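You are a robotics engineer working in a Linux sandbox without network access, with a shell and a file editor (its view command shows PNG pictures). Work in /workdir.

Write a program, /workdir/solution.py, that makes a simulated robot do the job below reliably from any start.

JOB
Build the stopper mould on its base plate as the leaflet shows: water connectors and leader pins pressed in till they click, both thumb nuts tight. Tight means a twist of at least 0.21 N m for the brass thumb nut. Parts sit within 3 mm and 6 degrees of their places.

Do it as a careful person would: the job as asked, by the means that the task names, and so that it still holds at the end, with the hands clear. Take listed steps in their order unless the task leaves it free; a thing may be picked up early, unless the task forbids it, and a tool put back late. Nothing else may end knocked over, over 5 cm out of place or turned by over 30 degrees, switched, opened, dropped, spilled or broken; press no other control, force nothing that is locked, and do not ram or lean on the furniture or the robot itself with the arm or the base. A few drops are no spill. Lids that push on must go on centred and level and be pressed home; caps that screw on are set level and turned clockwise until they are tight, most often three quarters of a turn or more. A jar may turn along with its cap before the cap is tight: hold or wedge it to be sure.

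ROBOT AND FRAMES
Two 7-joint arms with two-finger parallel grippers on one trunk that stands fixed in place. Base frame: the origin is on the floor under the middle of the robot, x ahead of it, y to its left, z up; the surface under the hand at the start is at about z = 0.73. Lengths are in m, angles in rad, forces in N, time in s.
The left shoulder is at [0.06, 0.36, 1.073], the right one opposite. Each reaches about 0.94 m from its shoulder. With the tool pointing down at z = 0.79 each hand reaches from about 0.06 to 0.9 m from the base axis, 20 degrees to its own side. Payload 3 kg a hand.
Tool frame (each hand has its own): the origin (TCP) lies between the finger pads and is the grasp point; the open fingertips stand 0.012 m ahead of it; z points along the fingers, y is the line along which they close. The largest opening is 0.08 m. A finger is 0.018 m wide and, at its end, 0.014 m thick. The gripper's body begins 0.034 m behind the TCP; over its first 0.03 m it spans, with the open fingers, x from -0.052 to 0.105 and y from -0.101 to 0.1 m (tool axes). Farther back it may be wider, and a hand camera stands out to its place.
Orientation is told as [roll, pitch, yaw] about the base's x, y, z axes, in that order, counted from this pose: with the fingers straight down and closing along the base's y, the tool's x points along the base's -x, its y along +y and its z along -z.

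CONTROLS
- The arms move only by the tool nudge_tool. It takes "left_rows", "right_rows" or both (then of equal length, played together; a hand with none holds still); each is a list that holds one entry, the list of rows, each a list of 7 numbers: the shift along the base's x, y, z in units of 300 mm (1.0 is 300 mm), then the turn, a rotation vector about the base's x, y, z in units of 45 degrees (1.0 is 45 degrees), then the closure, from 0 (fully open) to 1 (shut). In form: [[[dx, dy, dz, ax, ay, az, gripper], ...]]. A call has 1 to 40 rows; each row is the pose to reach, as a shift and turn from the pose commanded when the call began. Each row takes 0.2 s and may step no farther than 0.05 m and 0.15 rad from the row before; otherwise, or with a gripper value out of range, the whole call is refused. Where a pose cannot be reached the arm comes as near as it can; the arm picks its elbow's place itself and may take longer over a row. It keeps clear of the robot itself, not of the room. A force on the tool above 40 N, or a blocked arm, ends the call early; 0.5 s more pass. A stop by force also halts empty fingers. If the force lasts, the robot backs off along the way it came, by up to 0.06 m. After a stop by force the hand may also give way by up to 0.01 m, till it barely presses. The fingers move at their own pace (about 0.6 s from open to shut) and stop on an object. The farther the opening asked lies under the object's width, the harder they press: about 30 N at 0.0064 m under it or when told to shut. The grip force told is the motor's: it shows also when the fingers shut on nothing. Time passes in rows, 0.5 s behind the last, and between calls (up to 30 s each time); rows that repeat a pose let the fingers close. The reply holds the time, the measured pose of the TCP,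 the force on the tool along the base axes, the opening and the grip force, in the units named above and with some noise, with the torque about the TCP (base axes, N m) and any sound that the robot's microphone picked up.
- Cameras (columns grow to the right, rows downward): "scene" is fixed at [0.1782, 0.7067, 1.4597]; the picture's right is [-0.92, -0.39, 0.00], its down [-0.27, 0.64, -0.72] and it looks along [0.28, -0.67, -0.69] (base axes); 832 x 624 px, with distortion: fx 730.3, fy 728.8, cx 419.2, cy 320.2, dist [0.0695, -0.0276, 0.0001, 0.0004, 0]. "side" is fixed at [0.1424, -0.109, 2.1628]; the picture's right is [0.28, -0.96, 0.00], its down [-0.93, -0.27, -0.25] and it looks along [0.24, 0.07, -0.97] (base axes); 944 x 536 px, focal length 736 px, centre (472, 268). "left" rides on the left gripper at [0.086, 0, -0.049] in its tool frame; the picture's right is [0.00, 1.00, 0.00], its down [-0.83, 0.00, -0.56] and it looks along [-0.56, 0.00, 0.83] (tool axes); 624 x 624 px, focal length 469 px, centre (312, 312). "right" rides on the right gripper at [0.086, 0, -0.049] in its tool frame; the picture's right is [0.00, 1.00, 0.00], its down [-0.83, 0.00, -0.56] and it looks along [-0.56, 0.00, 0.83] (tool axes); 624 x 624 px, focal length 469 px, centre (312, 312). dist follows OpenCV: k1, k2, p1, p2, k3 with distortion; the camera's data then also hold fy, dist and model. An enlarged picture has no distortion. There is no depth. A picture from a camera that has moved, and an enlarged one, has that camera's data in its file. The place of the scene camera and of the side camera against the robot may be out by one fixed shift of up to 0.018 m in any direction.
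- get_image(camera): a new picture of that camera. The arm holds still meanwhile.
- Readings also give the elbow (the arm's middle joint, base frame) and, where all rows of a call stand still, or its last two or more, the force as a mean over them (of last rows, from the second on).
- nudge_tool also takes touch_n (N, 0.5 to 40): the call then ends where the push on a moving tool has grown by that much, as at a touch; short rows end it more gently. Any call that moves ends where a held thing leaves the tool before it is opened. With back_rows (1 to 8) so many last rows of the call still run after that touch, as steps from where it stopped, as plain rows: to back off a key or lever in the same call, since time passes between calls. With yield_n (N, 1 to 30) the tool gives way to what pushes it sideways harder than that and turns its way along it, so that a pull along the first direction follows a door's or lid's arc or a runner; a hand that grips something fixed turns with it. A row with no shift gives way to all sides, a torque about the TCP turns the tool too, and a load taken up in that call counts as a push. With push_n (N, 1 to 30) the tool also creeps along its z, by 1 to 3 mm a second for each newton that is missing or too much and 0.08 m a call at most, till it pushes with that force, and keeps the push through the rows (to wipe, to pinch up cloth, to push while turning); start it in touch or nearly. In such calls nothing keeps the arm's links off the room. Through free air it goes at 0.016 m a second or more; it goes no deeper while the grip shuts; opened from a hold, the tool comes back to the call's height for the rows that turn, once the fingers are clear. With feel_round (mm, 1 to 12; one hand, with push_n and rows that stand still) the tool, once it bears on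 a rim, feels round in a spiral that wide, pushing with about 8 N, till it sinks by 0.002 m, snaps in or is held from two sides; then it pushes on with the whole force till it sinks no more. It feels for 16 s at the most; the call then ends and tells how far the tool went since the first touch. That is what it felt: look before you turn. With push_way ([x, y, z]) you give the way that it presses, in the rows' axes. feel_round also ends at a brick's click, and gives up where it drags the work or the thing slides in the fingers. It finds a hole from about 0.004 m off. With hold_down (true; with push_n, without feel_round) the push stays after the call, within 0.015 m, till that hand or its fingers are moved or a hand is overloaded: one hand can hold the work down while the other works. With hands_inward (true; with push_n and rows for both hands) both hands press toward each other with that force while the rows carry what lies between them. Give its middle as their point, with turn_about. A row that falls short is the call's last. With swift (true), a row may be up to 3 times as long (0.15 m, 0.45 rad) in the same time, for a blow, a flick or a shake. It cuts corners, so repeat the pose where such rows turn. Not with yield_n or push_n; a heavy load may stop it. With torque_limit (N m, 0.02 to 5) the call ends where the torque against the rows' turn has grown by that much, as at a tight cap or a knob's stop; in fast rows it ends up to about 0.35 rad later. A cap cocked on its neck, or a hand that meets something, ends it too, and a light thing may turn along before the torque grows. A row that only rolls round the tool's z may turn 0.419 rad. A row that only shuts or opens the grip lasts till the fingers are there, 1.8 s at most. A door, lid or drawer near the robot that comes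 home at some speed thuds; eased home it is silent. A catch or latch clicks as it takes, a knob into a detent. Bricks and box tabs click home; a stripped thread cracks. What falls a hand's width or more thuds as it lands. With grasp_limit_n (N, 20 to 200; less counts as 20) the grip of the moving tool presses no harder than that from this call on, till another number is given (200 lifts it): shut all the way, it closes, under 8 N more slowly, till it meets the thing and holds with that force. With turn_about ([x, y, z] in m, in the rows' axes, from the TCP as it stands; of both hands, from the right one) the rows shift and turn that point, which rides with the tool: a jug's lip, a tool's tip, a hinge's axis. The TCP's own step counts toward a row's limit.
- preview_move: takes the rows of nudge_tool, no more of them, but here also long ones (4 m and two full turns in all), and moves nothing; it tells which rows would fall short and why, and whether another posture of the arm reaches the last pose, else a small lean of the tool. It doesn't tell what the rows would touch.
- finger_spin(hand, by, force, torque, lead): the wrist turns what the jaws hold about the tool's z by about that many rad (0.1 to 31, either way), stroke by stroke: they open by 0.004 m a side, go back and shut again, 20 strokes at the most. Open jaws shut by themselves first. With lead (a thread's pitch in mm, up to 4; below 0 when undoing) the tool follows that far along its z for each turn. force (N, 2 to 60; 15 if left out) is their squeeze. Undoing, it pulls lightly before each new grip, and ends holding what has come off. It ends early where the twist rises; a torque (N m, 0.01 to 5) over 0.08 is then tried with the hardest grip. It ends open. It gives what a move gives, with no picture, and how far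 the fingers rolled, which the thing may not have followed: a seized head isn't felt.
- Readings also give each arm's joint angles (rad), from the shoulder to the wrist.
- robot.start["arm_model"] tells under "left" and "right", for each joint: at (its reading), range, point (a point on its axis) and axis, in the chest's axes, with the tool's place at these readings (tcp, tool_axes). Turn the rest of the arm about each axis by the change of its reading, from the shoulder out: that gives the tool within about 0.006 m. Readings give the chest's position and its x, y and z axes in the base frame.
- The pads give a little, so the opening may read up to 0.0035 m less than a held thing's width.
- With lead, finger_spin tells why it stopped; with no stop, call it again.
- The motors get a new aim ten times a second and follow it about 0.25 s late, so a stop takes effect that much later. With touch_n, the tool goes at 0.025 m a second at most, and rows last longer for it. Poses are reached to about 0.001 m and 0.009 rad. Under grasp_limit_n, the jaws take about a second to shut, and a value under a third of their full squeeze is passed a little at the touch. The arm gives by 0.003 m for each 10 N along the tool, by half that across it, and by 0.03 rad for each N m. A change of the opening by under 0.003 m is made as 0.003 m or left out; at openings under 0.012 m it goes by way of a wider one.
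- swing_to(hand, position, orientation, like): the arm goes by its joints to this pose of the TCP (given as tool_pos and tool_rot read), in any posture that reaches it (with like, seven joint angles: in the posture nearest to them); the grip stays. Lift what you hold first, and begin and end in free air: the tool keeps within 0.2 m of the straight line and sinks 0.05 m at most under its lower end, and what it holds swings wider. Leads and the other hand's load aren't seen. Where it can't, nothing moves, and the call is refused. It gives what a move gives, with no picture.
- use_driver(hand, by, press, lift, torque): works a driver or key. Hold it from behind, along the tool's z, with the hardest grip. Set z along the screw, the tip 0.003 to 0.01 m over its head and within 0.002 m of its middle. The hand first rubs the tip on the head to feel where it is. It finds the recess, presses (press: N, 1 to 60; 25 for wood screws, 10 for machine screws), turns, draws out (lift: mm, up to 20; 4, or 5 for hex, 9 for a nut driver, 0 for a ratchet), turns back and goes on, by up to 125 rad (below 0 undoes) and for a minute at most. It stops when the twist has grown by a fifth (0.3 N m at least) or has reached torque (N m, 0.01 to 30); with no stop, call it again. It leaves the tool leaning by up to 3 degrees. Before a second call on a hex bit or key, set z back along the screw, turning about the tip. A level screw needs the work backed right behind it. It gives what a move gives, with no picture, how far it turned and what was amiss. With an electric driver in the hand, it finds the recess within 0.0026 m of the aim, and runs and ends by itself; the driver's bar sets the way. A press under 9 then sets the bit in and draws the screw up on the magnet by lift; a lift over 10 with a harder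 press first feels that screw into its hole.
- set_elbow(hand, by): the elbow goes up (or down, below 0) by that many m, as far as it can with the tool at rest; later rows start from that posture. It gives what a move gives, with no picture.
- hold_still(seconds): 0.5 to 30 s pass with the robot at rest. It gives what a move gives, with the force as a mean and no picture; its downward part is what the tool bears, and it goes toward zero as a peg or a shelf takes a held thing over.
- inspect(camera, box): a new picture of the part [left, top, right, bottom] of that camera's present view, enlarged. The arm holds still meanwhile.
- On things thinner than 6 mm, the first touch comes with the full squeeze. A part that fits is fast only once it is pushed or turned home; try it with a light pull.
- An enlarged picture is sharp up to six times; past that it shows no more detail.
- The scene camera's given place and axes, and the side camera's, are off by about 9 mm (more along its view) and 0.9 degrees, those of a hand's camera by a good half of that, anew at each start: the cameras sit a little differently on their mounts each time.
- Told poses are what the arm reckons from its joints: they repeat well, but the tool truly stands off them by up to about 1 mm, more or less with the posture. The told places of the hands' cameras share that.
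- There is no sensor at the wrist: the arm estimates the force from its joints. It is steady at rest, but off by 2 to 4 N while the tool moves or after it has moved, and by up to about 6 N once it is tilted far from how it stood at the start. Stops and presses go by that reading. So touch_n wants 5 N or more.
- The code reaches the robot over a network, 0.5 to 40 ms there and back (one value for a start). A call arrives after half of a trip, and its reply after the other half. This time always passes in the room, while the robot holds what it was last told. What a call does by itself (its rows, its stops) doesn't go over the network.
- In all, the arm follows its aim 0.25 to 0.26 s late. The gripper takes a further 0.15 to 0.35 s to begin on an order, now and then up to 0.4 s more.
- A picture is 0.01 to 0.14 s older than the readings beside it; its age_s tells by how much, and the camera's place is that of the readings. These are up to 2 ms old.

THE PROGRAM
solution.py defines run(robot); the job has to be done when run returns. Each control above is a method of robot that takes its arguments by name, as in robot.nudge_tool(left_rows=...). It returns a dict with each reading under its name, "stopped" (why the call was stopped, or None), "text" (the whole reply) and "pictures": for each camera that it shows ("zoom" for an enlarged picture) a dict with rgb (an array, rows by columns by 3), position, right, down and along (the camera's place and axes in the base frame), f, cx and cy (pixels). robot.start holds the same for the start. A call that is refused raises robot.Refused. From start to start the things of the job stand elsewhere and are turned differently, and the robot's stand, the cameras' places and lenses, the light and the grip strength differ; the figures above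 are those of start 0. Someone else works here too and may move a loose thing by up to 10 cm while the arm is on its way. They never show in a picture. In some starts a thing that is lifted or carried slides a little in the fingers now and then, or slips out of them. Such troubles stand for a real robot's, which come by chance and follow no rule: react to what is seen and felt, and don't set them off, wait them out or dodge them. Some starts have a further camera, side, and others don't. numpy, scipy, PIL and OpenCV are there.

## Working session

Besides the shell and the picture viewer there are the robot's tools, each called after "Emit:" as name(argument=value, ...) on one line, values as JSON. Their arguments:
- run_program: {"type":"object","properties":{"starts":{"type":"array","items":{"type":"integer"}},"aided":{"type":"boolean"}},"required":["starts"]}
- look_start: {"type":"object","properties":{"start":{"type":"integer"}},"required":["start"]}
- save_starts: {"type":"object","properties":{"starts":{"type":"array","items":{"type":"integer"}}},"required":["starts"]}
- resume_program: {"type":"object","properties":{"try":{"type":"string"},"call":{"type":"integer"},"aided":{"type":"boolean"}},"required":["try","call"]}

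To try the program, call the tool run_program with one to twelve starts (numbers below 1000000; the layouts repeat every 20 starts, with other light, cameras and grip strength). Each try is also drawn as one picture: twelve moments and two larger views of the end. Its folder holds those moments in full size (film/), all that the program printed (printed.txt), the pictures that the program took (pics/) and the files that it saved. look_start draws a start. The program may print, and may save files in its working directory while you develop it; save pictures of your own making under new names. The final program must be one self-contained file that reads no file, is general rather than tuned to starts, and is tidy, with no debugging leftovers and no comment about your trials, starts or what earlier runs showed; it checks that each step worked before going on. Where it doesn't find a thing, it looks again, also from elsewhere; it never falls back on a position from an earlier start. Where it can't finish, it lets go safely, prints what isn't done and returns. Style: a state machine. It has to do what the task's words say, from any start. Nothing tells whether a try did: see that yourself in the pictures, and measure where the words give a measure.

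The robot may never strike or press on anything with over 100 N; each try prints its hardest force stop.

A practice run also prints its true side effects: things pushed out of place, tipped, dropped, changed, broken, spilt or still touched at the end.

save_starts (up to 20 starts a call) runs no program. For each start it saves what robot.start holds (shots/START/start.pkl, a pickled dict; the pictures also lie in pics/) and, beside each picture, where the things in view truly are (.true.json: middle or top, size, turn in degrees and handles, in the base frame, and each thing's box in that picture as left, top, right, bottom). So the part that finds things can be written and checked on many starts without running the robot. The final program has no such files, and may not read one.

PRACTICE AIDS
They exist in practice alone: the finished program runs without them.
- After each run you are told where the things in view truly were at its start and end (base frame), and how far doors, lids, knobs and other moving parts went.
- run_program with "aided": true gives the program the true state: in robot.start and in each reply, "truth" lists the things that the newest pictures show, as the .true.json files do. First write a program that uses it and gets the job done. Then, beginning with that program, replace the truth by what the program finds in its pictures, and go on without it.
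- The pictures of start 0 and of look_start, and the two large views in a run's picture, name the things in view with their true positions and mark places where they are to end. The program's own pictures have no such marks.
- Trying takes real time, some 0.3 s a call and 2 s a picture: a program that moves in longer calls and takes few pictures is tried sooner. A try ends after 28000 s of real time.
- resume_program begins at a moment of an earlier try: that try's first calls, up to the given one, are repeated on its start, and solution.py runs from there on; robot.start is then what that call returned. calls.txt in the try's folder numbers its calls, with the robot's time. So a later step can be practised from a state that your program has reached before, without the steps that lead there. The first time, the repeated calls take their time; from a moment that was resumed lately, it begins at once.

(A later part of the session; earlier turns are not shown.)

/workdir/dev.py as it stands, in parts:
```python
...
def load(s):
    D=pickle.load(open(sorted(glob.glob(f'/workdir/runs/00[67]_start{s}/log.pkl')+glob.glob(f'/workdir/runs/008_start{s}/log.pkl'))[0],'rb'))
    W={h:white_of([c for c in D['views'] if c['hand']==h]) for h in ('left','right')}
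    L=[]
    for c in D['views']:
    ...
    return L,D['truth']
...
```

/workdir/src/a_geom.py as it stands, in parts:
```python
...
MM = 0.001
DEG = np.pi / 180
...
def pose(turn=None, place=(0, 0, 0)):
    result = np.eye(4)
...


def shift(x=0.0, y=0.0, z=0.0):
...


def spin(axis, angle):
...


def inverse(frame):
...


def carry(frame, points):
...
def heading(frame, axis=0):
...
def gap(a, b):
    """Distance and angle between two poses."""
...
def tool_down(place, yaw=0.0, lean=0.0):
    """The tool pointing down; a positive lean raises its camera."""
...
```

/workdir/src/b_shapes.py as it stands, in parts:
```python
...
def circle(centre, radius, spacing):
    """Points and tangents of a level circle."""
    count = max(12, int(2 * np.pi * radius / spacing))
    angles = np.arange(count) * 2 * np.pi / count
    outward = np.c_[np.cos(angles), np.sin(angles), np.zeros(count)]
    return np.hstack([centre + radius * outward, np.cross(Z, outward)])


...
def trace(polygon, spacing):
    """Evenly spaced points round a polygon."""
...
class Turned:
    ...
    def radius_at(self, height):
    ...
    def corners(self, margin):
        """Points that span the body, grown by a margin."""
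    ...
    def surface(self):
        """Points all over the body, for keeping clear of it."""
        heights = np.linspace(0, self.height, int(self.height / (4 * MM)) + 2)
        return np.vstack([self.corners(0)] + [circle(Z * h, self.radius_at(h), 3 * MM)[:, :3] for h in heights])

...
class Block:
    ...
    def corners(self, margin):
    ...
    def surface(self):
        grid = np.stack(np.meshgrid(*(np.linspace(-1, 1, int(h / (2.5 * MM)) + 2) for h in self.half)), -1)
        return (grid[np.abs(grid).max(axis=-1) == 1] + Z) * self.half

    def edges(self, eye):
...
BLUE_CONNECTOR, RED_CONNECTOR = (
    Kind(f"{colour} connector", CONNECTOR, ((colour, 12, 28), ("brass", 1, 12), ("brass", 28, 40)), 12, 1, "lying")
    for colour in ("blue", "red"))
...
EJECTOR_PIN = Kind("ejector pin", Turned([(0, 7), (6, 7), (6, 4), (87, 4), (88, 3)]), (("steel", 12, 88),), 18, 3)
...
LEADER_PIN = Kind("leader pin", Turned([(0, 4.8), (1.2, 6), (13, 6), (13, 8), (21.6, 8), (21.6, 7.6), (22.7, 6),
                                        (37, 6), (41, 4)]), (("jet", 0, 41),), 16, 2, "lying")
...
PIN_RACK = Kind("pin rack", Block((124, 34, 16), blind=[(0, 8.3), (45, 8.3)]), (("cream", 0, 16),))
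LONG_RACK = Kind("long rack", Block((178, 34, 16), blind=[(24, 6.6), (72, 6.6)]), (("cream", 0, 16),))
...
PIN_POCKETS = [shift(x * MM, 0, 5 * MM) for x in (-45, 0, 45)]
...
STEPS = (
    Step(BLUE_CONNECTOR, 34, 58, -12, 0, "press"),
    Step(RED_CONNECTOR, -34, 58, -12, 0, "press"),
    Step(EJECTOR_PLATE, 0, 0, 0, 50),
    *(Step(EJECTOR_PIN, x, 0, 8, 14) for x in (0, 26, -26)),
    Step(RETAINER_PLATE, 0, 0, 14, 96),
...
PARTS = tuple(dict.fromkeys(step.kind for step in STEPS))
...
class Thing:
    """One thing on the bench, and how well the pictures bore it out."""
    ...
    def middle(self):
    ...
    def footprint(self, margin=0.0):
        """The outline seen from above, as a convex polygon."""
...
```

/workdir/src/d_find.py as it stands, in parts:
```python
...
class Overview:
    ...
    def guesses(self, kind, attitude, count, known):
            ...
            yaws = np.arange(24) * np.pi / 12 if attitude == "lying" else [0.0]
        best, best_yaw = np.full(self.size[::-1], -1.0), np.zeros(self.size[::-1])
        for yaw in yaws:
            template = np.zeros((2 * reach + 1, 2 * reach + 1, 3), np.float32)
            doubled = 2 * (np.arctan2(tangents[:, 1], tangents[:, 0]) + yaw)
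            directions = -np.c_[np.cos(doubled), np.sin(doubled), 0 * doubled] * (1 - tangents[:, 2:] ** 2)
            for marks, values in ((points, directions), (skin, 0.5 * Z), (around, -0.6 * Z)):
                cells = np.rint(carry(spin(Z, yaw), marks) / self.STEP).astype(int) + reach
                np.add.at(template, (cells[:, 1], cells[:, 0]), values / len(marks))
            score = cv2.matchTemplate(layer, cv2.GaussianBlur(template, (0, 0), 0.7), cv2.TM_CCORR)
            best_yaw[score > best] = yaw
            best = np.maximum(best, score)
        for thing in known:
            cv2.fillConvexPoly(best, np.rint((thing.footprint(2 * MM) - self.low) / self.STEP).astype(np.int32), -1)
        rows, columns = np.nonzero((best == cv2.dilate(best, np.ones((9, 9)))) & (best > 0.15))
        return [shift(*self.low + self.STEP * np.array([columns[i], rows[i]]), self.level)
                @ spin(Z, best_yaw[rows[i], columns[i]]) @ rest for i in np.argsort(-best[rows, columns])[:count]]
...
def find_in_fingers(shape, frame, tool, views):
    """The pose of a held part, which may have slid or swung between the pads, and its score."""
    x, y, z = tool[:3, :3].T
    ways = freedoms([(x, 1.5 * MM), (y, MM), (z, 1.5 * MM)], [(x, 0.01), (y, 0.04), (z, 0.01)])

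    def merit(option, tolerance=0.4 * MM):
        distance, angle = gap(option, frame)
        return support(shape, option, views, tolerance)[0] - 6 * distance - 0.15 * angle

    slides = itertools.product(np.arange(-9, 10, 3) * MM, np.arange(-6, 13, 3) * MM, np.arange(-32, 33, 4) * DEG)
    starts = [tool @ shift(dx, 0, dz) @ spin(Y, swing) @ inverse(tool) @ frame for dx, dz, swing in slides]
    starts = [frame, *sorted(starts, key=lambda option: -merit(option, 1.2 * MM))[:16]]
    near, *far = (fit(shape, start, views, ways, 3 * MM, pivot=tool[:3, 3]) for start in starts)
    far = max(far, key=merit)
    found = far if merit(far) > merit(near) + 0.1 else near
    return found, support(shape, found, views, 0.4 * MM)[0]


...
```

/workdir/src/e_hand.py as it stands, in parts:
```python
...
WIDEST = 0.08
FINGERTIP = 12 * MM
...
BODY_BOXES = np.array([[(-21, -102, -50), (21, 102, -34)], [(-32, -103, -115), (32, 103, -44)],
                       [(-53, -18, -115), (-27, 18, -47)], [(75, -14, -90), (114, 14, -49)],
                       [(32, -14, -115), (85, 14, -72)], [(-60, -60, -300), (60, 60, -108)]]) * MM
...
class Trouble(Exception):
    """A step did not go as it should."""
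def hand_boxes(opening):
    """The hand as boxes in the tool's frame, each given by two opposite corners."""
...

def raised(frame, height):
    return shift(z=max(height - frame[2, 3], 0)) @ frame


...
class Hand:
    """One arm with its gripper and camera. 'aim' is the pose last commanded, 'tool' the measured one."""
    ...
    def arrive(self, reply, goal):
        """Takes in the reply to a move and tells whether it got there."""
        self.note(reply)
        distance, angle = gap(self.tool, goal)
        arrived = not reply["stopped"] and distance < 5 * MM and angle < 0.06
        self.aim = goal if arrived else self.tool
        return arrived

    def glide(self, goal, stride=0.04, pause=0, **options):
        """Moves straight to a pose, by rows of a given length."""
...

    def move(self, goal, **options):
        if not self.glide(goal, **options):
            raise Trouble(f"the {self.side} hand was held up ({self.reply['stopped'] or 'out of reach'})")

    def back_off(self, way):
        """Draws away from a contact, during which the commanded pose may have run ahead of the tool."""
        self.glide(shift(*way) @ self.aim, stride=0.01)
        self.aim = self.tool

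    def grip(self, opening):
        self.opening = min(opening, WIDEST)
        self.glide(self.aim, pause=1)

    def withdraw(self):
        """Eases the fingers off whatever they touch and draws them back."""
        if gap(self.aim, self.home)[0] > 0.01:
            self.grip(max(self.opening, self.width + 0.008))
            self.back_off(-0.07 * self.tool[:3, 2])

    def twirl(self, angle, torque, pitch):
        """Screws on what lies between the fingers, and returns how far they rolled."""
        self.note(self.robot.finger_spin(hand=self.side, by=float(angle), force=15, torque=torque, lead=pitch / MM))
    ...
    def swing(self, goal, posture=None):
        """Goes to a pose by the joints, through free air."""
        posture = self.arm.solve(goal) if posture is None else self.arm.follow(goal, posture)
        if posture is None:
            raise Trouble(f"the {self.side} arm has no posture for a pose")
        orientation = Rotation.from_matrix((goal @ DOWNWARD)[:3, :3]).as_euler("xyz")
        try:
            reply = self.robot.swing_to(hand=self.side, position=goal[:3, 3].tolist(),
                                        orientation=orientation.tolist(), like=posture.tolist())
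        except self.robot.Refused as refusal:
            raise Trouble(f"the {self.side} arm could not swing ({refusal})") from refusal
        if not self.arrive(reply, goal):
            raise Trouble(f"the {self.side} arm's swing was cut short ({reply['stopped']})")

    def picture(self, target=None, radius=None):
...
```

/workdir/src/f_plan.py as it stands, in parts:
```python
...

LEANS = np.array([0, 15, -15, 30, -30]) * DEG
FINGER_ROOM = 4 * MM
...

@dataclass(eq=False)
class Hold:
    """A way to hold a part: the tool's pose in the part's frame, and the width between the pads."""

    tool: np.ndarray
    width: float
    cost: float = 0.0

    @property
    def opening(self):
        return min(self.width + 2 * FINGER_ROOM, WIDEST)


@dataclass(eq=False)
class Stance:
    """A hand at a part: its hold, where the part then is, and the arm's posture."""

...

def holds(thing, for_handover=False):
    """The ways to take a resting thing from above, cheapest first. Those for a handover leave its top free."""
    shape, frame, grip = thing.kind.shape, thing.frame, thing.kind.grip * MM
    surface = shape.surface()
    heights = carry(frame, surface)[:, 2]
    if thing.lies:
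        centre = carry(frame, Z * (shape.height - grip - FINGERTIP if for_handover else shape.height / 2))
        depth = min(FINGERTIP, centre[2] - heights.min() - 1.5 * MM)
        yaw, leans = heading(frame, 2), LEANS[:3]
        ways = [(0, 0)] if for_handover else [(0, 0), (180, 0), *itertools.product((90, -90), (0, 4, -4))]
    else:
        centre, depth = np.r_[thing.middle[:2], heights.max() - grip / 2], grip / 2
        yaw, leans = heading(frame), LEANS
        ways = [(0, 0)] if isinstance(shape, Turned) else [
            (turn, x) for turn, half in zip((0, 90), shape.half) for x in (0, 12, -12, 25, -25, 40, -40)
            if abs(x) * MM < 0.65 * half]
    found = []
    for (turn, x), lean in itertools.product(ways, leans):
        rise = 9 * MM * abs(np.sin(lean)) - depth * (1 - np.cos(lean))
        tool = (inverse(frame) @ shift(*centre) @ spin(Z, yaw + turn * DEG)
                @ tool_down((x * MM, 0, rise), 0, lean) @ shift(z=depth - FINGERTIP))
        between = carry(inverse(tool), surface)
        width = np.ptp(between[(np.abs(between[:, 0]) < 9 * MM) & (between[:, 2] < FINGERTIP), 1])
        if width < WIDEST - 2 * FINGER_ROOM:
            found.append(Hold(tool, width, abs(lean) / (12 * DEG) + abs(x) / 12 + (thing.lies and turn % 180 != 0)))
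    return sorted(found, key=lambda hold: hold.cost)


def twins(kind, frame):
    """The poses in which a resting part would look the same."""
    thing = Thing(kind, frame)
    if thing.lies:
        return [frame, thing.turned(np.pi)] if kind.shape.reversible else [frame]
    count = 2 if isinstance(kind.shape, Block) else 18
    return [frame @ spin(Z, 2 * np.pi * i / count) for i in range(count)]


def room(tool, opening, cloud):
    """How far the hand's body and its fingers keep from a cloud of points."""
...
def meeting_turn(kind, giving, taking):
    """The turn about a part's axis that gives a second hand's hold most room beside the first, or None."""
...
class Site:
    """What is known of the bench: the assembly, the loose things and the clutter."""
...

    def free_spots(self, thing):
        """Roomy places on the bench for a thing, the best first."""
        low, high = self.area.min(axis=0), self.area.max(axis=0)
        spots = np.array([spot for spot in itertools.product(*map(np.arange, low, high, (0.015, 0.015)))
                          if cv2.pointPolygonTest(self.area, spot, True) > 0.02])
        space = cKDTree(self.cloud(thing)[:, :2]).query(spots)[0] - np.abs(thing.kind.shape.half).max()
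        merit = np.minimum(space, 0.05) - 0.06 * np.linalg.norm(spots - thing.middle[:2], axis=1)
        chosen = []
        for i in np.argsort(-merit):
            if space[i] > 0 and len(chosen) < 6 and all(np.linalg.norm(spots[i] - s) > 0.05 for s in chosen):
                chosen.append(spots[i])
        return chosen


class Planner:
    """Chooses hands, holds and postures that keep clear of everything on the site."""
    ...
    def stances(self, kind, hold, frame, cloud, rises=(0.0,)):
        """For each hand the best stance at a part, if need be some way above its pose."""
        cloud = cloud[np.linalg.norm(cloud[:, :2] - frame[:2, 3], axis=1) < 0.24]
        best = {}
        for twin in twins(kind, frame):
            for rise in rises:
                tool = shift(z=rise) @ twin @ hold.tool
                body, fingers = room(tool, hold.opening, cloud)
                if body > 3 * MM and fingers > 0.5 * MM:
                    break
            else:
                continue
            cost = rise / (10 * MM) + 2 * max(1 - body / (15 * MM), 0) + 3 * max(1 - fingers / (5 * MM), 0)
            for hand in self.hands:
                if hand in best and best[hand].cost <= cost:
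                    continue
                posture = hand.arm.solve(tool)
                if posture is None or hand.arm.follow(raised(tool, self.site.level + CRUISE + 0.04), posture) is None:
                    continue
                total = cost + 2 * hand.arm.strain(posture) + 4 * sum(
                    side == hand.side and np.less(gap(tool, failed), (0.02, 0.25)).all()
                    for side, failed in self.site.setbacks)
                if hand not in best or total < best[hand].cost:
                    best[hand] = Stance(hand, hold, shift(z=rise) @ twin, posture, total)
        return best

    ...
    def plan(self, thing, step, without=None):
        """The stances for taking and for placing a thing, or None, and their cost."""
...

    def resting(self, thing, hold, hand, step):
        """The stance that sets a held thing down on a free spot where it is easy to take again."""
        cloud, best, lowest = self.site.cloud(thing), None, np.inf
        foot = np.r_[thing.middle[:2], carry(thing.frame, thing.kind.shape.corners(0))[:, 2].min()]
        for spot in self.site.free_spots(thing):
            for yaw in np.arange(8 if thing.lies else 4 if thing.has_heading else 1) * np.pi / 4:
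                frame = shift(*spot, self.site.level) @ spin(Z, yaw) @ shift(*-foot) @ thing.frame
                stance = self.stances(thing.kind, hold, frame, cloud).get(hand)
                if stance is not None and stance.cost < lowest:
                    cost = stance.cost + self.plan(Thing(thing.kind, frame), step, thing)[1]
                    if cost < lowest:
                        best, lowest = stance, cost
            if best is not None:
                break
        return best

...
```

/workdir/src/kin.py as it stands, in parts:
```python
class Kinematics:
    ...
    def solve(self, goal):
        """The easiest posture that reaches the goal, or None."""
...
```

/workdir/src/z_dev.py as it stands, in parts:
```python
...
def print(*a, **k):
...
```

```bash
cd /workdir && python3 - <<'E'
import re
def sub(f,a,b):
    s=open(f).read(); assert s.count(a)==1,(f,a,s.count(a)); open(f,'w').write(s.replace(a,b))
# ---- hand
f='src/e_hand.py'
sub(f,'''        arrived = not reply["stopped"] and distance < 5 * MM and angle < 0.06
        self.aim = goal if arrived else self.tool
        return arrived
''','''        self.aim = self.tool if reply["stopped"] else goal
        return not reply["stopped"] and distance < 4 * MM and angle < 0.06
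''')
sub(f,'''    def move(self, goal, **options):
        if not self.glide(goal, **options):
            raise Trouble(f"the {self.side} hand was held up ({self.reply['stopped'] or 'out of reach'})")

    def back_off(self, way):
        """Draws away from a contact, during which the commanded pose may have run ahead of the tool."""
        self.glide(shift(*way) @ self.aim, stride=0.01)
        self.aim = self.tool
''','''    def move(self, goal, **options):
        """Moves through free air, where the tool stands just as it is commanded."""
        for _ in range(2):
            if self.glide(goal, **options):
                return
            self.aim = self.tool
            if self.reply["stopped"]:
                break
        raise Trouble(f"the {self.side} hand was held up ({self.reply['stopped'] or 'out of reach'})")

    def ease(self):
        """Takes the load off the tool by commanding it to where it is."""
        if gap(self.aim, self.tool)[0] > MM:
            self.glide(self.tool, stride=5 * MM)

    def back_off(self, way):
        """Draws away from a contact."""
        self.ease()
        self.glide(shift(*way) @ self.aim, stride=0.01)
        self.aim = self.tool
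''')
sub(f,'''        if not self.arrive(reply, goal):
            raise Trouble(f"the {self.side} arm's swing''','''        if not self.arrive(reply, goal):
            self.aim = self.tool
            raise Trouble(f"the {self.side} arm's swing''')
sub(f,'''def raised(frame''','''def lowest_of_body(tool):
    """The height of the lowest corner of the hand's body."""
    return tool[2, 3] + (BODY_BOXES * tool[2, :3]).min(axis=1).sum(axis=1).min()


def raised(frame''')
# ---- find
f='src/d_find.py'
sub(f,"values / len(marks))","values / max(len(marks), 1))")
sub(f,"(y, 0.04), (z, 0.01)])","(y, 0.02), (z, 0.01)])")
# ---- plan
f='src/f_plan.py'
s=open(f).read()
a=s.index('@dataclass(eq=False)\nclass Hold'); b=s.index('@dataclass(eq=False)\nclass Stance')
s=s[:a]+'''@dataclass(eq=False)
class Hold:
    """A way to hold a part: the tool's pose in the part's frame, the width between the pads,
    and the slack that each open finger leaves."""

    tool: np.ndarray
    width: float
    cost: float = 0.0
    slack: float = FINGER_ROOM

    @property
    def opening(self):
        return min(self.width + 2 * self.slack, WIDEST)


'''+s[b:]
a=s.index('def holds('); b=s.index('def twins(')
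s=s[:a]+'''def holds(thing, for_handover=False):
    """The ways to take a resting thing from above, cheapest first. Those for a handover leave its top free."""
    shape, frame, grip = thing.kind.shape, thing.frame, thing.kind.grip * MM
    surface = shape.surface()
    heights = carry(frame, surface)[:, 2]
    if thing.lies:
        centre = carry(frame, Z * (shape.height - grip - FINGERTIP if for_handover else shape.height / 2))
        depth = min(FINGERTIP, centre[2] - heights.min() - 1.5 * MM)
        yaw, leans = heading(frame, 2), LEANS
        ways = [(0, x) for x in (0, -4, -8, -12, -17)] if for_handover else [
            *itertools.product((0, 180), (0, 6, -6, 12, -12, 20, -20)), *itertools.product((90, -90), (0, 4, -4, 7, -7))]
    else:
        centre, depth = np.r_[thing.middle[:2], heights.max() - grip / 2], grip / 2
        yaw, leans = heading(frame), LEANS[:-1]
        ways = [(0, 0)] if isinstance(shape, Turned) else [
            (turn, x) for turn, half in zip((0, 90), shape.half) for x in (0, 12, -12, 25, -25, 40, -40)
            if abs(x) * MM < 0.65 * half]
    found = []
    for (turn, x), lean in itertools.product(ways, leans):
        rise = 9 * MM * abs(np.sin(lean)) - depth * (1 - np.cos(lean))
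        tool = (inverse(frame) @ shift(*centre) @ spin(Z, yaw + turn * DEG)
                @ tool_down((x * MM, 0, rise), 0, lean) @ shift(z=depth - FINGERTIP))
        between = carry(inverse(tool), surface)
        between = between[between[:, 2] < FINGERTIP]
        least, width, most = (2 * np.abs(between[np.abs(between[:, 0]) < reach * MM, 1]).max(initial=0)
                              for reach in (6.5, 9, 11))
        if 0 < width < WIDEST - 2 * FINGER_ROOM and most - least < 2 * MM:
            cost = abs(lean) / (12 * DEG) + abs(x) / (6 if thing.lies else 12) + (thing.lies and turn % 180 != 0)
            found += [Hold(tool, width, cost), Hold(tool, width, cost + 3, FINGER_ROOM / 2)]
    return sorted(found, key=lambda hold: hold.cost)


'''+s[b:]
s=s.replace("LEANS = np.array([0, 15, -15, 30, -30]) * DEG","LEANS = np.array([0, 15, -15, 30, -30, 45]) * DEG")
s=s.replace('''                body, fingers = room(tool, hold.opening, cloud)
''','''                body, fingers = room(tool, hold.opening, cloud)
                body = min(body, lowest_of_body(tool) - self.site.level)
''')
a=s.index('    def resting(')
s=s[:a]+'''    def resting(self, thing, hold, hand, avoid=None):
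        """The stance that sets a held thing down on a free spot where it is easy to take again."""
        cloud, best, lowest = self.site.cloud(thing), None, np.inf
        step = next(step for step in STEPS[len(self.site.built):] if step.kind is thing.kind)
        foot = np.r_[thing.middle[:2], carry(thing.frame, thing.kind.shape.corners(0))[:, 2].min()]
        for spot in self.site.free_spots(thing, avoid):
            for yaw in np.arange(8 if thing.lies else 4 if thing.has_heading else 1) * np.pi / 4:
                frame = shift(*spot, self.site.level) @ spin(Z, yaw) @ shift(*-foot) @ thing.frame
                stance = self.stances(thing.kind, hold, frame, cloud).get(hand)
                if stance is not None and stance.cost < lowest:
                    cost = stance.cost + self.plan(Thing(thing.kind, frame), step, thing)[1]
                    if cost < lowest:
                        best, lowest = stance, cost
            if best is not None:
                break
        return best

    def takings(self, thing, cloud):
        """A few of the best stances for taking a thing anyhow."""
        found = []
        for hold in holds(thing):
            if len(found) >= 3 and hold.cost + 1 > found[2].cost + found[2].hold.cost:
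                break
            found += self.stances(thing.kind, hold, thing.frame, cloud).values()
            found.sort(key=lambda stance: stance.cost + stance.hold.cost)
        return found[:3]

    def aside(self, thing, avoid=None):
        """The stances for moving a thing to a better spot, or None."""
        for taking in self.takings(thing, self.site.cloud(thing)):
            placing = self.resting(thing, taking.hold, taking.hand, avoid)
            if placing is not None:
                return taking, placing
        return None

    def clearing(self, things):
        """What to move first so that one of these things can be put in: itself, or a part in its way.

        Returns that thing and its stances, or None."""
        for thing in things:
            stances = self.aside(thing)
            if stances is not None:
                return thing, stances
        pairs = [(np.linalg.norm(carry(other.frame, other.kind.shape.surface()) - thing.middle, axis=1).min(), thing, other)
                 for thing in things for other in self.site.things
                 if other is not thing and other.kind in PARTS and other.kind is not EJECTOR_PIN]
        for distance, thing, other in sorted(pairs, key=lambda pair: pair[0]):
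            stances = self.aside(other, thing) if distance < 0.12 else None
            if stances is not None:
                return other, stances
        return None
'''
s=s.replace('''    def free_spots(self, thing):
        """Roomy places on the bench for a thing, the best first."""''','''    def free_spots(self, thing, avoid=None):
        """Roomy places on the bench for a thing, the best first, and if asked well away from another."""''')
s=s.replace('''        merit = np.minimum(space, 0.05) -''','''        if avoid is not None:
            space = np.minimum(space, np.linalg.norm(spots - avoid.middle[:2], axis=1) - 0.15)
        merit = np.minimum(space, 0.05) -''')
open(f,'w').write(s)
E
cat > tplan.py <<'E'
__name__='x'; exec(open('devcal.py').read())
KN={k.name:k for k in PARTS+(PIN_RACK,LONG_RACK)}
class R: pass
def scene(s):
    r=R(); r.start=pickle.load(open(f'shots/{s}/start.pkl','rb')); hands=[Hand(r,h) for h in ('left','right')]
    base=pickle.load(open(f'/tmp/cal{s}.pkl','rb'))[0]; site=Site(base)
    site.things=[Thing(KN[n],f) for n,f,_ in pickle.load(open(f'/tmp/found{s}.pkl','rb'))]
    rack=[t for t in site.things if t.kind is PIN_RACK][0]; site.things+=[Thing(EJECTOR_PIN,rack.frame@p) for p in PIN_POCKETS]
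    site.area = cv2.convexHull(np.vstack([thing.footprint() for thing in (site.slab, *site.things)]))[:, 0]
    return site,Planner(site,hands)
def ab(k): return ''.join(w[0] for w in k.name.split())
def go(site,P):
    out=[]
    for step in STEPS:
        for k in range(5):
            things=[t for t in site.things if t.kind is step.kind]
            if not things: break
            (b,c),t=min([(P.plan(t,step),t) for t in things],key=lambda o:o[0][1]); nm=ab(step.kind)
            if b is None:
                r=P.clearing(things)
                if r is None: out.append(nm+':NONE'); site.things.remove(t); break
                out.append(f'[{ab(r[0].kind)} aside {r[1][0].cost+r[1][0].hold.cost:.0f}]'); r[0].frame=r[1][1].frame; continue
            site.things.remove(t)
            lean=np.degrees(np.arcsin(b[0].tool[2,0])); rise=(b[1].frame[2,3]-(site.base@step.place)[2,3])*1e3
            if c>7 or abs(lean)>20: out.append(f"{nm}:{b[0].hand.side[0]}{c:.0f}"+(f"L{lean:.0f}" if abs(lean)>1 else '')+(f"^{rise:.0f}" if rise>0.5 else '')+('t' if b[0].hold.slack<3*MM else ''))
            break
        else: out.append('LOOP')
        site.built.append(step)
    return out
if sys.argv[0]=='tplan.py':
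  for s in map(int,sys.argv[1:]):
    t0=time.time(); out=go(*scene(s))
    print(s,f'{time.time()-t0:.0f}s',*out,flush=True)
E
(OMP_NUM_THREADS=1 python3 tplan.py 0 1 2 3 4 5 6 7 > /tmp/o1 2>&1 & OMP_NUM_THREADS=1 python3 tplan.py 8 9 10 11 12 13 15 17 > /tmp/o2 2>&1; wait); cat /tmp/o1 /tmp/o2
```

```text
0 34s [bc aside 2] [tn aside 0] [cc aside 1] rc:NONE [lp aside 2] [lp aside 2]
1 30s rb:l7L15^18 [lp aside 3]
2 30s [rs aside 0] [rs aside 1] [lp aside 0] [rc aside 4] bc:NONE [lp aside 1]
3 20s
4 22s rb:l5L30
5 19s
6 21s rrp:l8^38
7 20s
8 28s [bc aside 4] rb:l5L30
9 23s
10 32s rrp:r7^38 [lp aside 5] [lp aside 4]
11 26s [bc aside 1] [rc aside 1] lp:NONE
12 21s rrp:l7^38
13 30s [rb aside 0] rrp:l9^38
15 26s [rc aside 4] rb:l5L30
17 22s rrp:l8L15^42
```

```bash
cd /workdir && cat > t.py <<'E'
exec(open('tplan.py').read())
for s,kinds in ((0,(BLUE_CONNECTOR,RED_CONNECTOR,LEADER_PIN)),(2,(BLUE_CONNECTOR,)),(11,(BLUE_CONNECTOR,RED_CONNECTOR,LEADER_PIN))):
    site,P=scene(s)
    for t in site.things:
        if t.kind in kinds:
            cloud=site.cloud(t); print(s,t.kind.name,carry(inverse(site.base),t.middle)*1e3,'head',round(heading(t.frame,2)/DEG), 'near',sorted((round(np.linalg.norm(carry(o.frame,o.kind.shape.surface())-t.middle,axis=1).min()*1e3),ab(o.kind)) for o in site.things if o is not t)[:3])
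            for h in holds(t,True)[:4]:
                tool=t.frame@h.tool
                print('   ',round(h.cost,1),round(h.width*1e3),np.array(room(tool,h.opening,cloud))*1e3,[hand.arm.solve(tool) is not None for hand in P.hands])
            n=0
            for h in holds(t,True):
                st=P.stances(t.kind,h,t.frame,cloud)
                if st: n+=1; up=holds(Thing(t.kind,pose()))[0]; print('    ok',round(h.cost,1),[k.side for k in st],meeting_turn(t.kind,h,up) is not None) if n<4 else None
E
python3 t.py
```

```text
0 leader pin [  61.64 -117.88   -8.  ] head 95 near [(92, 'bcp'), (121, 'tn'), (156, 'scp')]
    0.0 16 [ 9.47 38.03] [True, True]
    0.7 16 [ 9.47 38.35] [True, True]
    1.2 16 [ 7.27 36.95] [True, True]
    1.2 16 [ 5.25 39.74] [True, True]
    ok 0.0 ['left', 'right'] True
    ok 0.7 ['left', 'right'] True
    ok 1.2 ['left', 'right'] False
0 blue connector [ 36.28 132.74  -7.  ] head -2 near [(38, 'rb'), (99, 'bep'), (165, 'rrp')]
    0.0 17 [0. 0.] [True, True]
    0.7 17 [0. 0.] [True, True]
    1.2 17 [0. 0.] [True, True]
    1.2 17 [0. 0.] [True, True]
0 leader pin [-320.51  -79.59   -8.  ] head 75 near [(12, 'lr'), (50, 'pr'), (67, 'ep')]
    0.0 16 [17.78  0.  ] [False, True]
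    0.7 16 [20.41  0.  ] [False, True]
    1.2 16 [9.53 0.  ] [False, True]
    1.2 16 [13.83  0.  ] [False, True]
0 red connector [-168.34  -83.19   -7.  ] head -110 near [(16, 'lr'), (31, 'pr'), (41, 'ep')]
    0.0 17 [0. 0.] [True, True]
    0.7 17 [0. 0.] [True, True]
    1.2 17 [0. 0.] [False, True]
    1.2 17 [0. 0.] [True, True]
2 blue connector [-139.79   53.21   -7.  ] head 147 near [(45, 'rs'), (57, 'rs'), (85, 'lp')]
    0.0 17 [0. 0.] [True, True]
    0.7 17 [0. 0.] [True, True]
    1.2 17 [0. 0.] [True, True]
    1.2 17 [0. 0.] [True, True]
11 leader pin [ -26.65 -178.79   -8.  ] head 62 near [(51, 'cc'), (137, 'pr'), (151, 'ep')]
    0.0 16 [15.8  17.39] [True, True]
    0.7 16 [14.14 13.48] [True, True]
    1.2 16 [27.47 19.64] [True, False]
    1.2 16 [ 8.83 11.24] [True, True]
    ok 0.0 ['left', 'right'] True
    ok 0.7 ['left', 'right'] True
    ok 1.2 ['left'] False
11 blue connector [-260.63  -11.27   -7.  ] head -159 near [(21, 'lr'), (58, 'tn'), (70, 'lp')]
    0.0 17 [2.96 0.  ] [True, True]
    0.7 17 [0. 0.] [True, True]
    1.2 17 [17.91  0.  ] [True, True]
    1.2 17 [0. 0.] [True, True]
11 leader pin [-247.17  -90.11   -8.  ] head 120 near [(23, 'pr'), (24, 'lr'), (37, 'ep')]
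    0.0 16 [0. 0.] [False, True]
    0.7 16 [0. 0.] [False, True]
    1.2 16 [0. 0.] [True, True]
    1.2 16 [0. 0.] [False, True]
11 red connector [-162.59   65.32   -7.  ] head 150 near [(89, 'tn'), (98, 'lr'), (106, 'tn')]
    0.0 17 [0.   7.76] [True, True]
    0.7 17 [0.   9.76] [True, True]
    1.2 17 [0.   6.71] [True, True]
    1.2 17 [ 0.   11.26] [True, True]
    ok 2.5 ['left', 'right'] False
    ok 3.7 ['left', 'right'] False
    ok 4.4 ['left', 'right'] False
```

```bash
cd /workdir && cat >> tplan.py <<'E'
def topview(site,centre,half=0.16,px=480,tools=()):
    im=np.full((px,px,3),40,np.uint8); k=px/2/half
    def P(p): return np.c_[px/2-(p[:,1]-centre[1])*k,px/2-(p[:,0]-centre[0])*k]
    pts=site.cloud(); pts=pts[np.argsort(pts[:,2])]
    for p,q in zip(P(pts),pts): cv2.circle(im,tuple(int(v) for v in p),2,[int(c) for c in cv2.applyColorMap(np.uint8([[min(255,(q[2]-site.level)*2400)]]),cv2.COLORMAP_TURBO)[0,0]],-1)
    for t in site.things: cv2.putText(im,ab(t.kind),tuple(int(v) for v in P(t.middle[None])[0]),0,0.45,(255,255,255),1)
    for tool,op in tools:
        for lo,hi in hand_boxes(op):
            c=np.array(list(itertools.product(*zip(lo,hi)))); cv2.polylines(im,[cv2.convexHull(P(carry(tool,c)).astype(np.int32))],True,(255,255,255),1)
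    return im
E
cat > t.py <<'E'
exec(open('tplan.py').read())
ims=[]
for s,kind,i in ((0,RED_CONNECTOR,0),(2,BLUE_CONNECTOR,0),(11,LEADER_PIN,1)):
    site,P=scene(s); t=[t for t in site.things if t.kind is kind][i]; cloud=site.cloud(t)
    ims.append(topview(site,t.middle))
    R=[]
    for h in holds(t):
        tool=t.frame@h.tool; b,f=room(tool,h.opening,cloud); R.append((min(b-3*MM,lowest_of_body(tool)-site.level-3*MM,f-0.5*MM),b,f,h,tool))
    print(s,len(R))
    for m,b,f,h,tool in sorted(R,key=lambda r:-r[0])[:5]: print('  ',round(m*1e3,1),round(b*1e3,1),round(f*1e3,1),round(h.cost,1),round(h.width*1e3),round(np.degrees(np.arcsin(tool[2,0]))),[hand.arm.solve(tool) is not None for hand in P.hands])
cv2.imwrite('v/m1.png',np.hstack(ims))
E
python3 t.py
```

```text
0 260
   -0.5 6.1 0.0 2.2 41 -15 [True, True]
   -0.5 4.1 0.0 2.2 41 15 [True, True]
   -0.5 6.5 0.0 2.9 41 -15 [True, True]
   -0.5 8.0 0.0 2.9 41 15 [True, True]
   -0.5 3.6 0.0 3.4 41 -15 [True, True]Traceback (most recent call last):
  File "/workdir/t.py", line 4, in <module>
    site,P=scene(s); t=[t for t in site.things if t.kind is kind][i]; cloud=site.cloud(t)
           ~~~~~^^^
  File "<string>", line 5, in scene
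TypeError: 'list' object is not callable
```

View /workdir/v/m1.png

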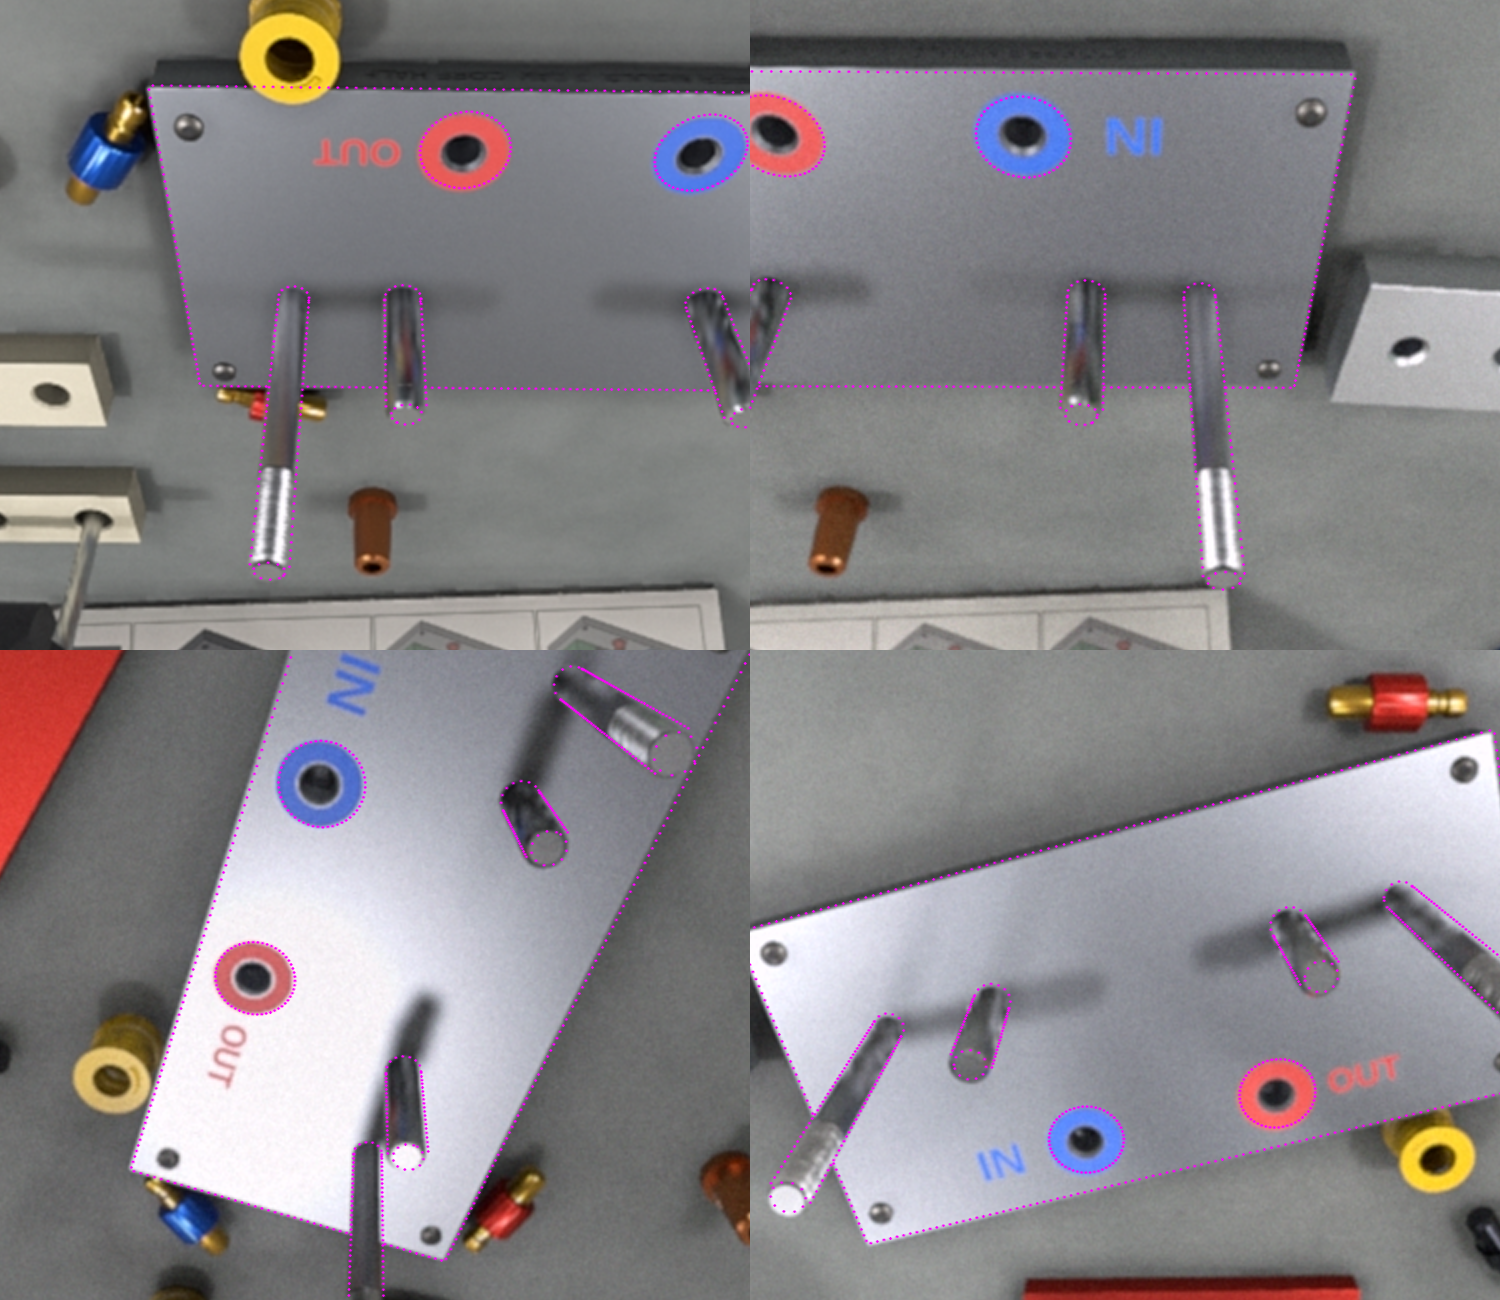

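```bash
cd /workdir && sed -i 's/R=\[\]/RR=[]/; s/R.append/RR.append/; s/len(R)/len(RR)/; s/sorted(R,/sorted(RR,/; s/min(b-3\*MM,lowest_of_body(tool)-site.level-3\*MM,f-0.5\*MM)/min(b-3*MM,lowest_of_body(tool)-site.level-3*MM,f-0.5*MM if f>0 else -1)/' t.py && python3 t.py
```

```text
0 260
   -3.0 0.0 0.2 3.4 41 15 [False, True]
   -3.0 0.0 0.2 3.4 41 -15 [False, True]
   -3.0 0.0 0.2 4.7 41 30 [False, True]
   -3.0 0.0 0.2 4.7 41 -30 [False, True]
   -3.0 0.0 0.2 5.9 41 45 [False, True]
2 260
   -3.0 0.0 0.9 3.3 10 0 [True, True]
   -3.0 0.0 0.9 3.3 10 0 [True, True]
   -3.0 0.0 2.5 6.3 10 0 [True, True]
   -3.0 0.0 2.5 6.3 10 0 [True, True]
   -1000.0 0.0 0.0 0.0 17 0 [True, True]
11 276
   -1000.0 0.0 0.0 0.0 16 0 [False, True]
   -1000.0 0.0 0.0 0.0 16 0 [False, True]
   -1000.0 0.0 0.0 1.0 16 0 [False, True]
   -1000.0 0.0 0.0 1.0 16 0 [False, True]
   -1000.0 0.0 0.0 1.0 16 0 [False, True]
```

View /workdir/v/m1.png

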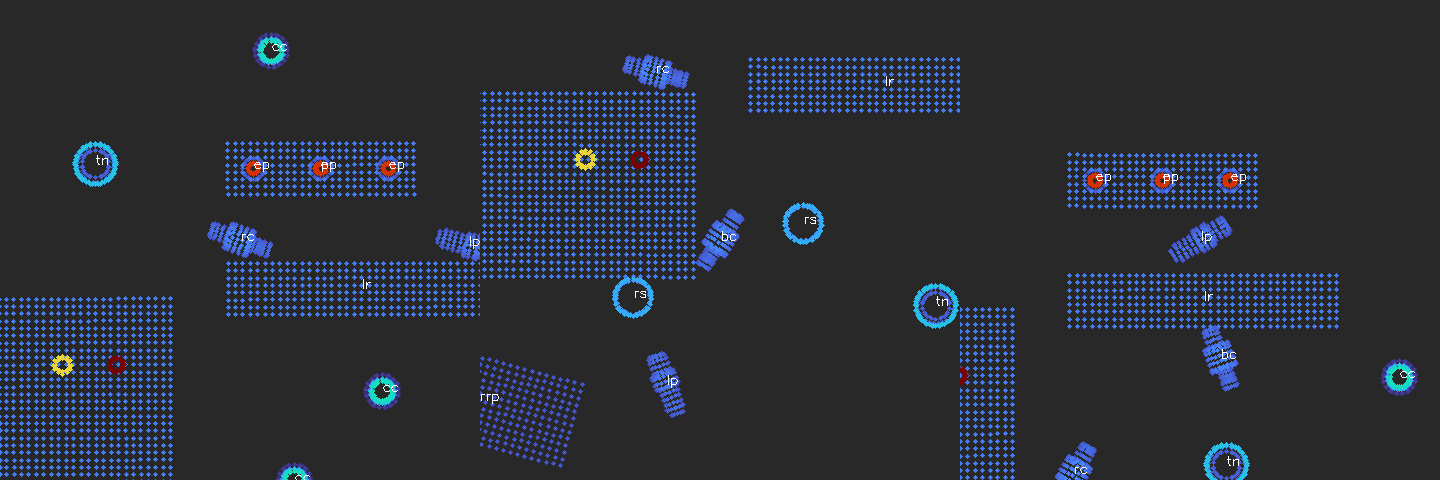

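```bash
cd /workdir && python3 - <<'E'
def sub(f,a,b):
    s=open(f).read(); assert s.count(a)==1,(f,a,s.count(a)); open(f,'w').write(s.replace(a,b))
f='src/f_plan.py'
s=open(f).read()
a=s.index('def holds('); b=s.index('def twins(')
s=s[:a]+'''def holds(thing, for_handover=False):
    """The ways to take a resting thing from above, cheapest first. Those for a handover leave its top free;
    others may take a lying thing askew or by its ends."""
    shape, frame, grip = thing.kind.shape, thing.frame, thing.kind.grip * MM
    surface = shape.surface()
    heights = carry(frame, surface)[:, 2]
    if thing.lies:
        centre = carry(frame, Z * (shape.height - grip - FINGERTIP if for_handover else shape.height / 2))
        depth = min(FINGERTIP, centre[2] - heights.min() - 1.5 * MM)
        yaw, leans = heading(frame, 2), LEANS
        ways = [(0, x, -x / 6) for x in (0, -4, -8, -12, -17)] if for_handover else [
            (turn + skew, x, abs(x) / 5 + abs(skew) / 10 + (turn % 180 != 0))
            for turn in (0, 90, 180, 270) for skew in range(-30, 31, 10)
            for x in ((0, 3, -3, 6, -6) if turn % 180 else (0, 6, -6, 12, -12, 19, -19))]
    else:
        centre, depth = np.r_[thing.middle[:2], heights.max() - grip / 2], grip / 2
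        yaw, leans = heading(frame), LEANS[:-1]
        ways = [(0, 0, 0)] if isinstance(shape, Turned) else [
            (turn, x, abs(x) / 12) for turn, half in zip((0, 90), shape.half) for x in (0, 12, -12, 25, -25, 40, -40)
            if abs(x) * MM < 0.65 * half]
    found = []
    for (turn, x, cost), lean in itertools.product(ways, leans):
        rise = 9 * MM * abs(np.sin(lean)) - depth * (1 - np.cos(lean))
        tool = (inverse(frame) @ shift(*centre) @ spin(Z, yaw + turn * DEG)
                @ tool_down((x * MM, 0, rise), 0, lean) @ shift(z=depth - FINGERTIP))
        between = carry(inverse(tool), surface)
        between = between[between[:, 2] < FINGERTIP]
        inner, outer = (between[np.abs(between[:, 0]) < reach * MM, 1] for reach in (7, 11))
        if len(inner) and np.ptp(outer) - np.ptp(inner) < 3 * MM and np.ptp(outer) < WIDEST - 2 * FINGER_ROOM:
            tool, cost = tool @ shift(y=(outer.max() + outer.min()) / 2), cost + abs(lean) / (12 * DEG)
            found += [Hold(tool, np.ptp(outer), cost), Hold(tool, np.ptp(outer), cost + 3, FINGER_ROOM / 2)]
    return sorted(found, key=lambda hold: hold.cost)


'''+s[b:]
open(f,'w').write(s)
f='src/b_shapes.py'
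sub(f,'''        grid = np.stack(np.meshgrid(*(np.linspace(-1, 1, int(h / (2.5 * MM)) + 2) for h in self.half)), -1)
        return (grid[np.abs(grid).max(axis=-1) == 1] + Z) * self.half
''','''        grid = np.stack(np.meshgrid(*(np.linspace(-1, 1, int(h / (3 * MM)) + 2) for h in self.half)), -1)
        rim = trace(np.array([(1, 1, 2), (1, -1, 2), (-1, -1, 2), (-1, 1, 2)]) * self.half, 1.5 * MM)
        return np.vstack([(grid[np.abs(grid).max(axis=-1) == 1] + Z) * self.half, rim])
''')
sub(f,'''        return np.vstack([self.corners(0)] + [circle(Z * h, self.radius_at(h), 3 * MM)[:, :3] for h in heights])''',
'''        rings = (*self.profile, *zip(heights, self.radius_at(heights)))
        return np.vstack([circle(Z * h, r, 2 * MM)[:, :3] for h, r in rings])''')
sub(f,"    count = max(12, int(2 * np.pi * radius / spacing))","    count = 4 * max(3, int(np.pi / 2 * radius / spacing))")
E
(OMP_NUM_THREADS=1 python3 tplan.py 0 1 2 3 4 5 6 7 > /tmp/o1 2>&1 & OMP_NUM_THREADS=1 python3 tplan.py 8 9 10 11 12 13 15 17 > /tmp/o2 2>&1; wait); cat /tmp/o1 /tmp/o2
```

```text
0 31s [bc aside 2] [rc aside 7] [lp aside 2] [lp aside 2]
1 29s rb:l7L15^18 [lp aside 3]
2 24s [bc aside 5] [rc aside 5]
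3 23s
4 25s rb:l5L30
5 21s
6 22s rrp:l8^38
7 22s
8 25s [bc aside 4] rb:l5L30
9 23s
10 30s rrp:r7^38 [lp aside 4] [lp aside 4]
11 31s [bc aside 1] [rc aside 1] [lp aside 3]
12 23s rrp:l7^38
13 33s [rb aside 0] rrp:l10^38
15 25s rc:r8L15 rb:l5L30
17 23s rrp:l8L15^42
```

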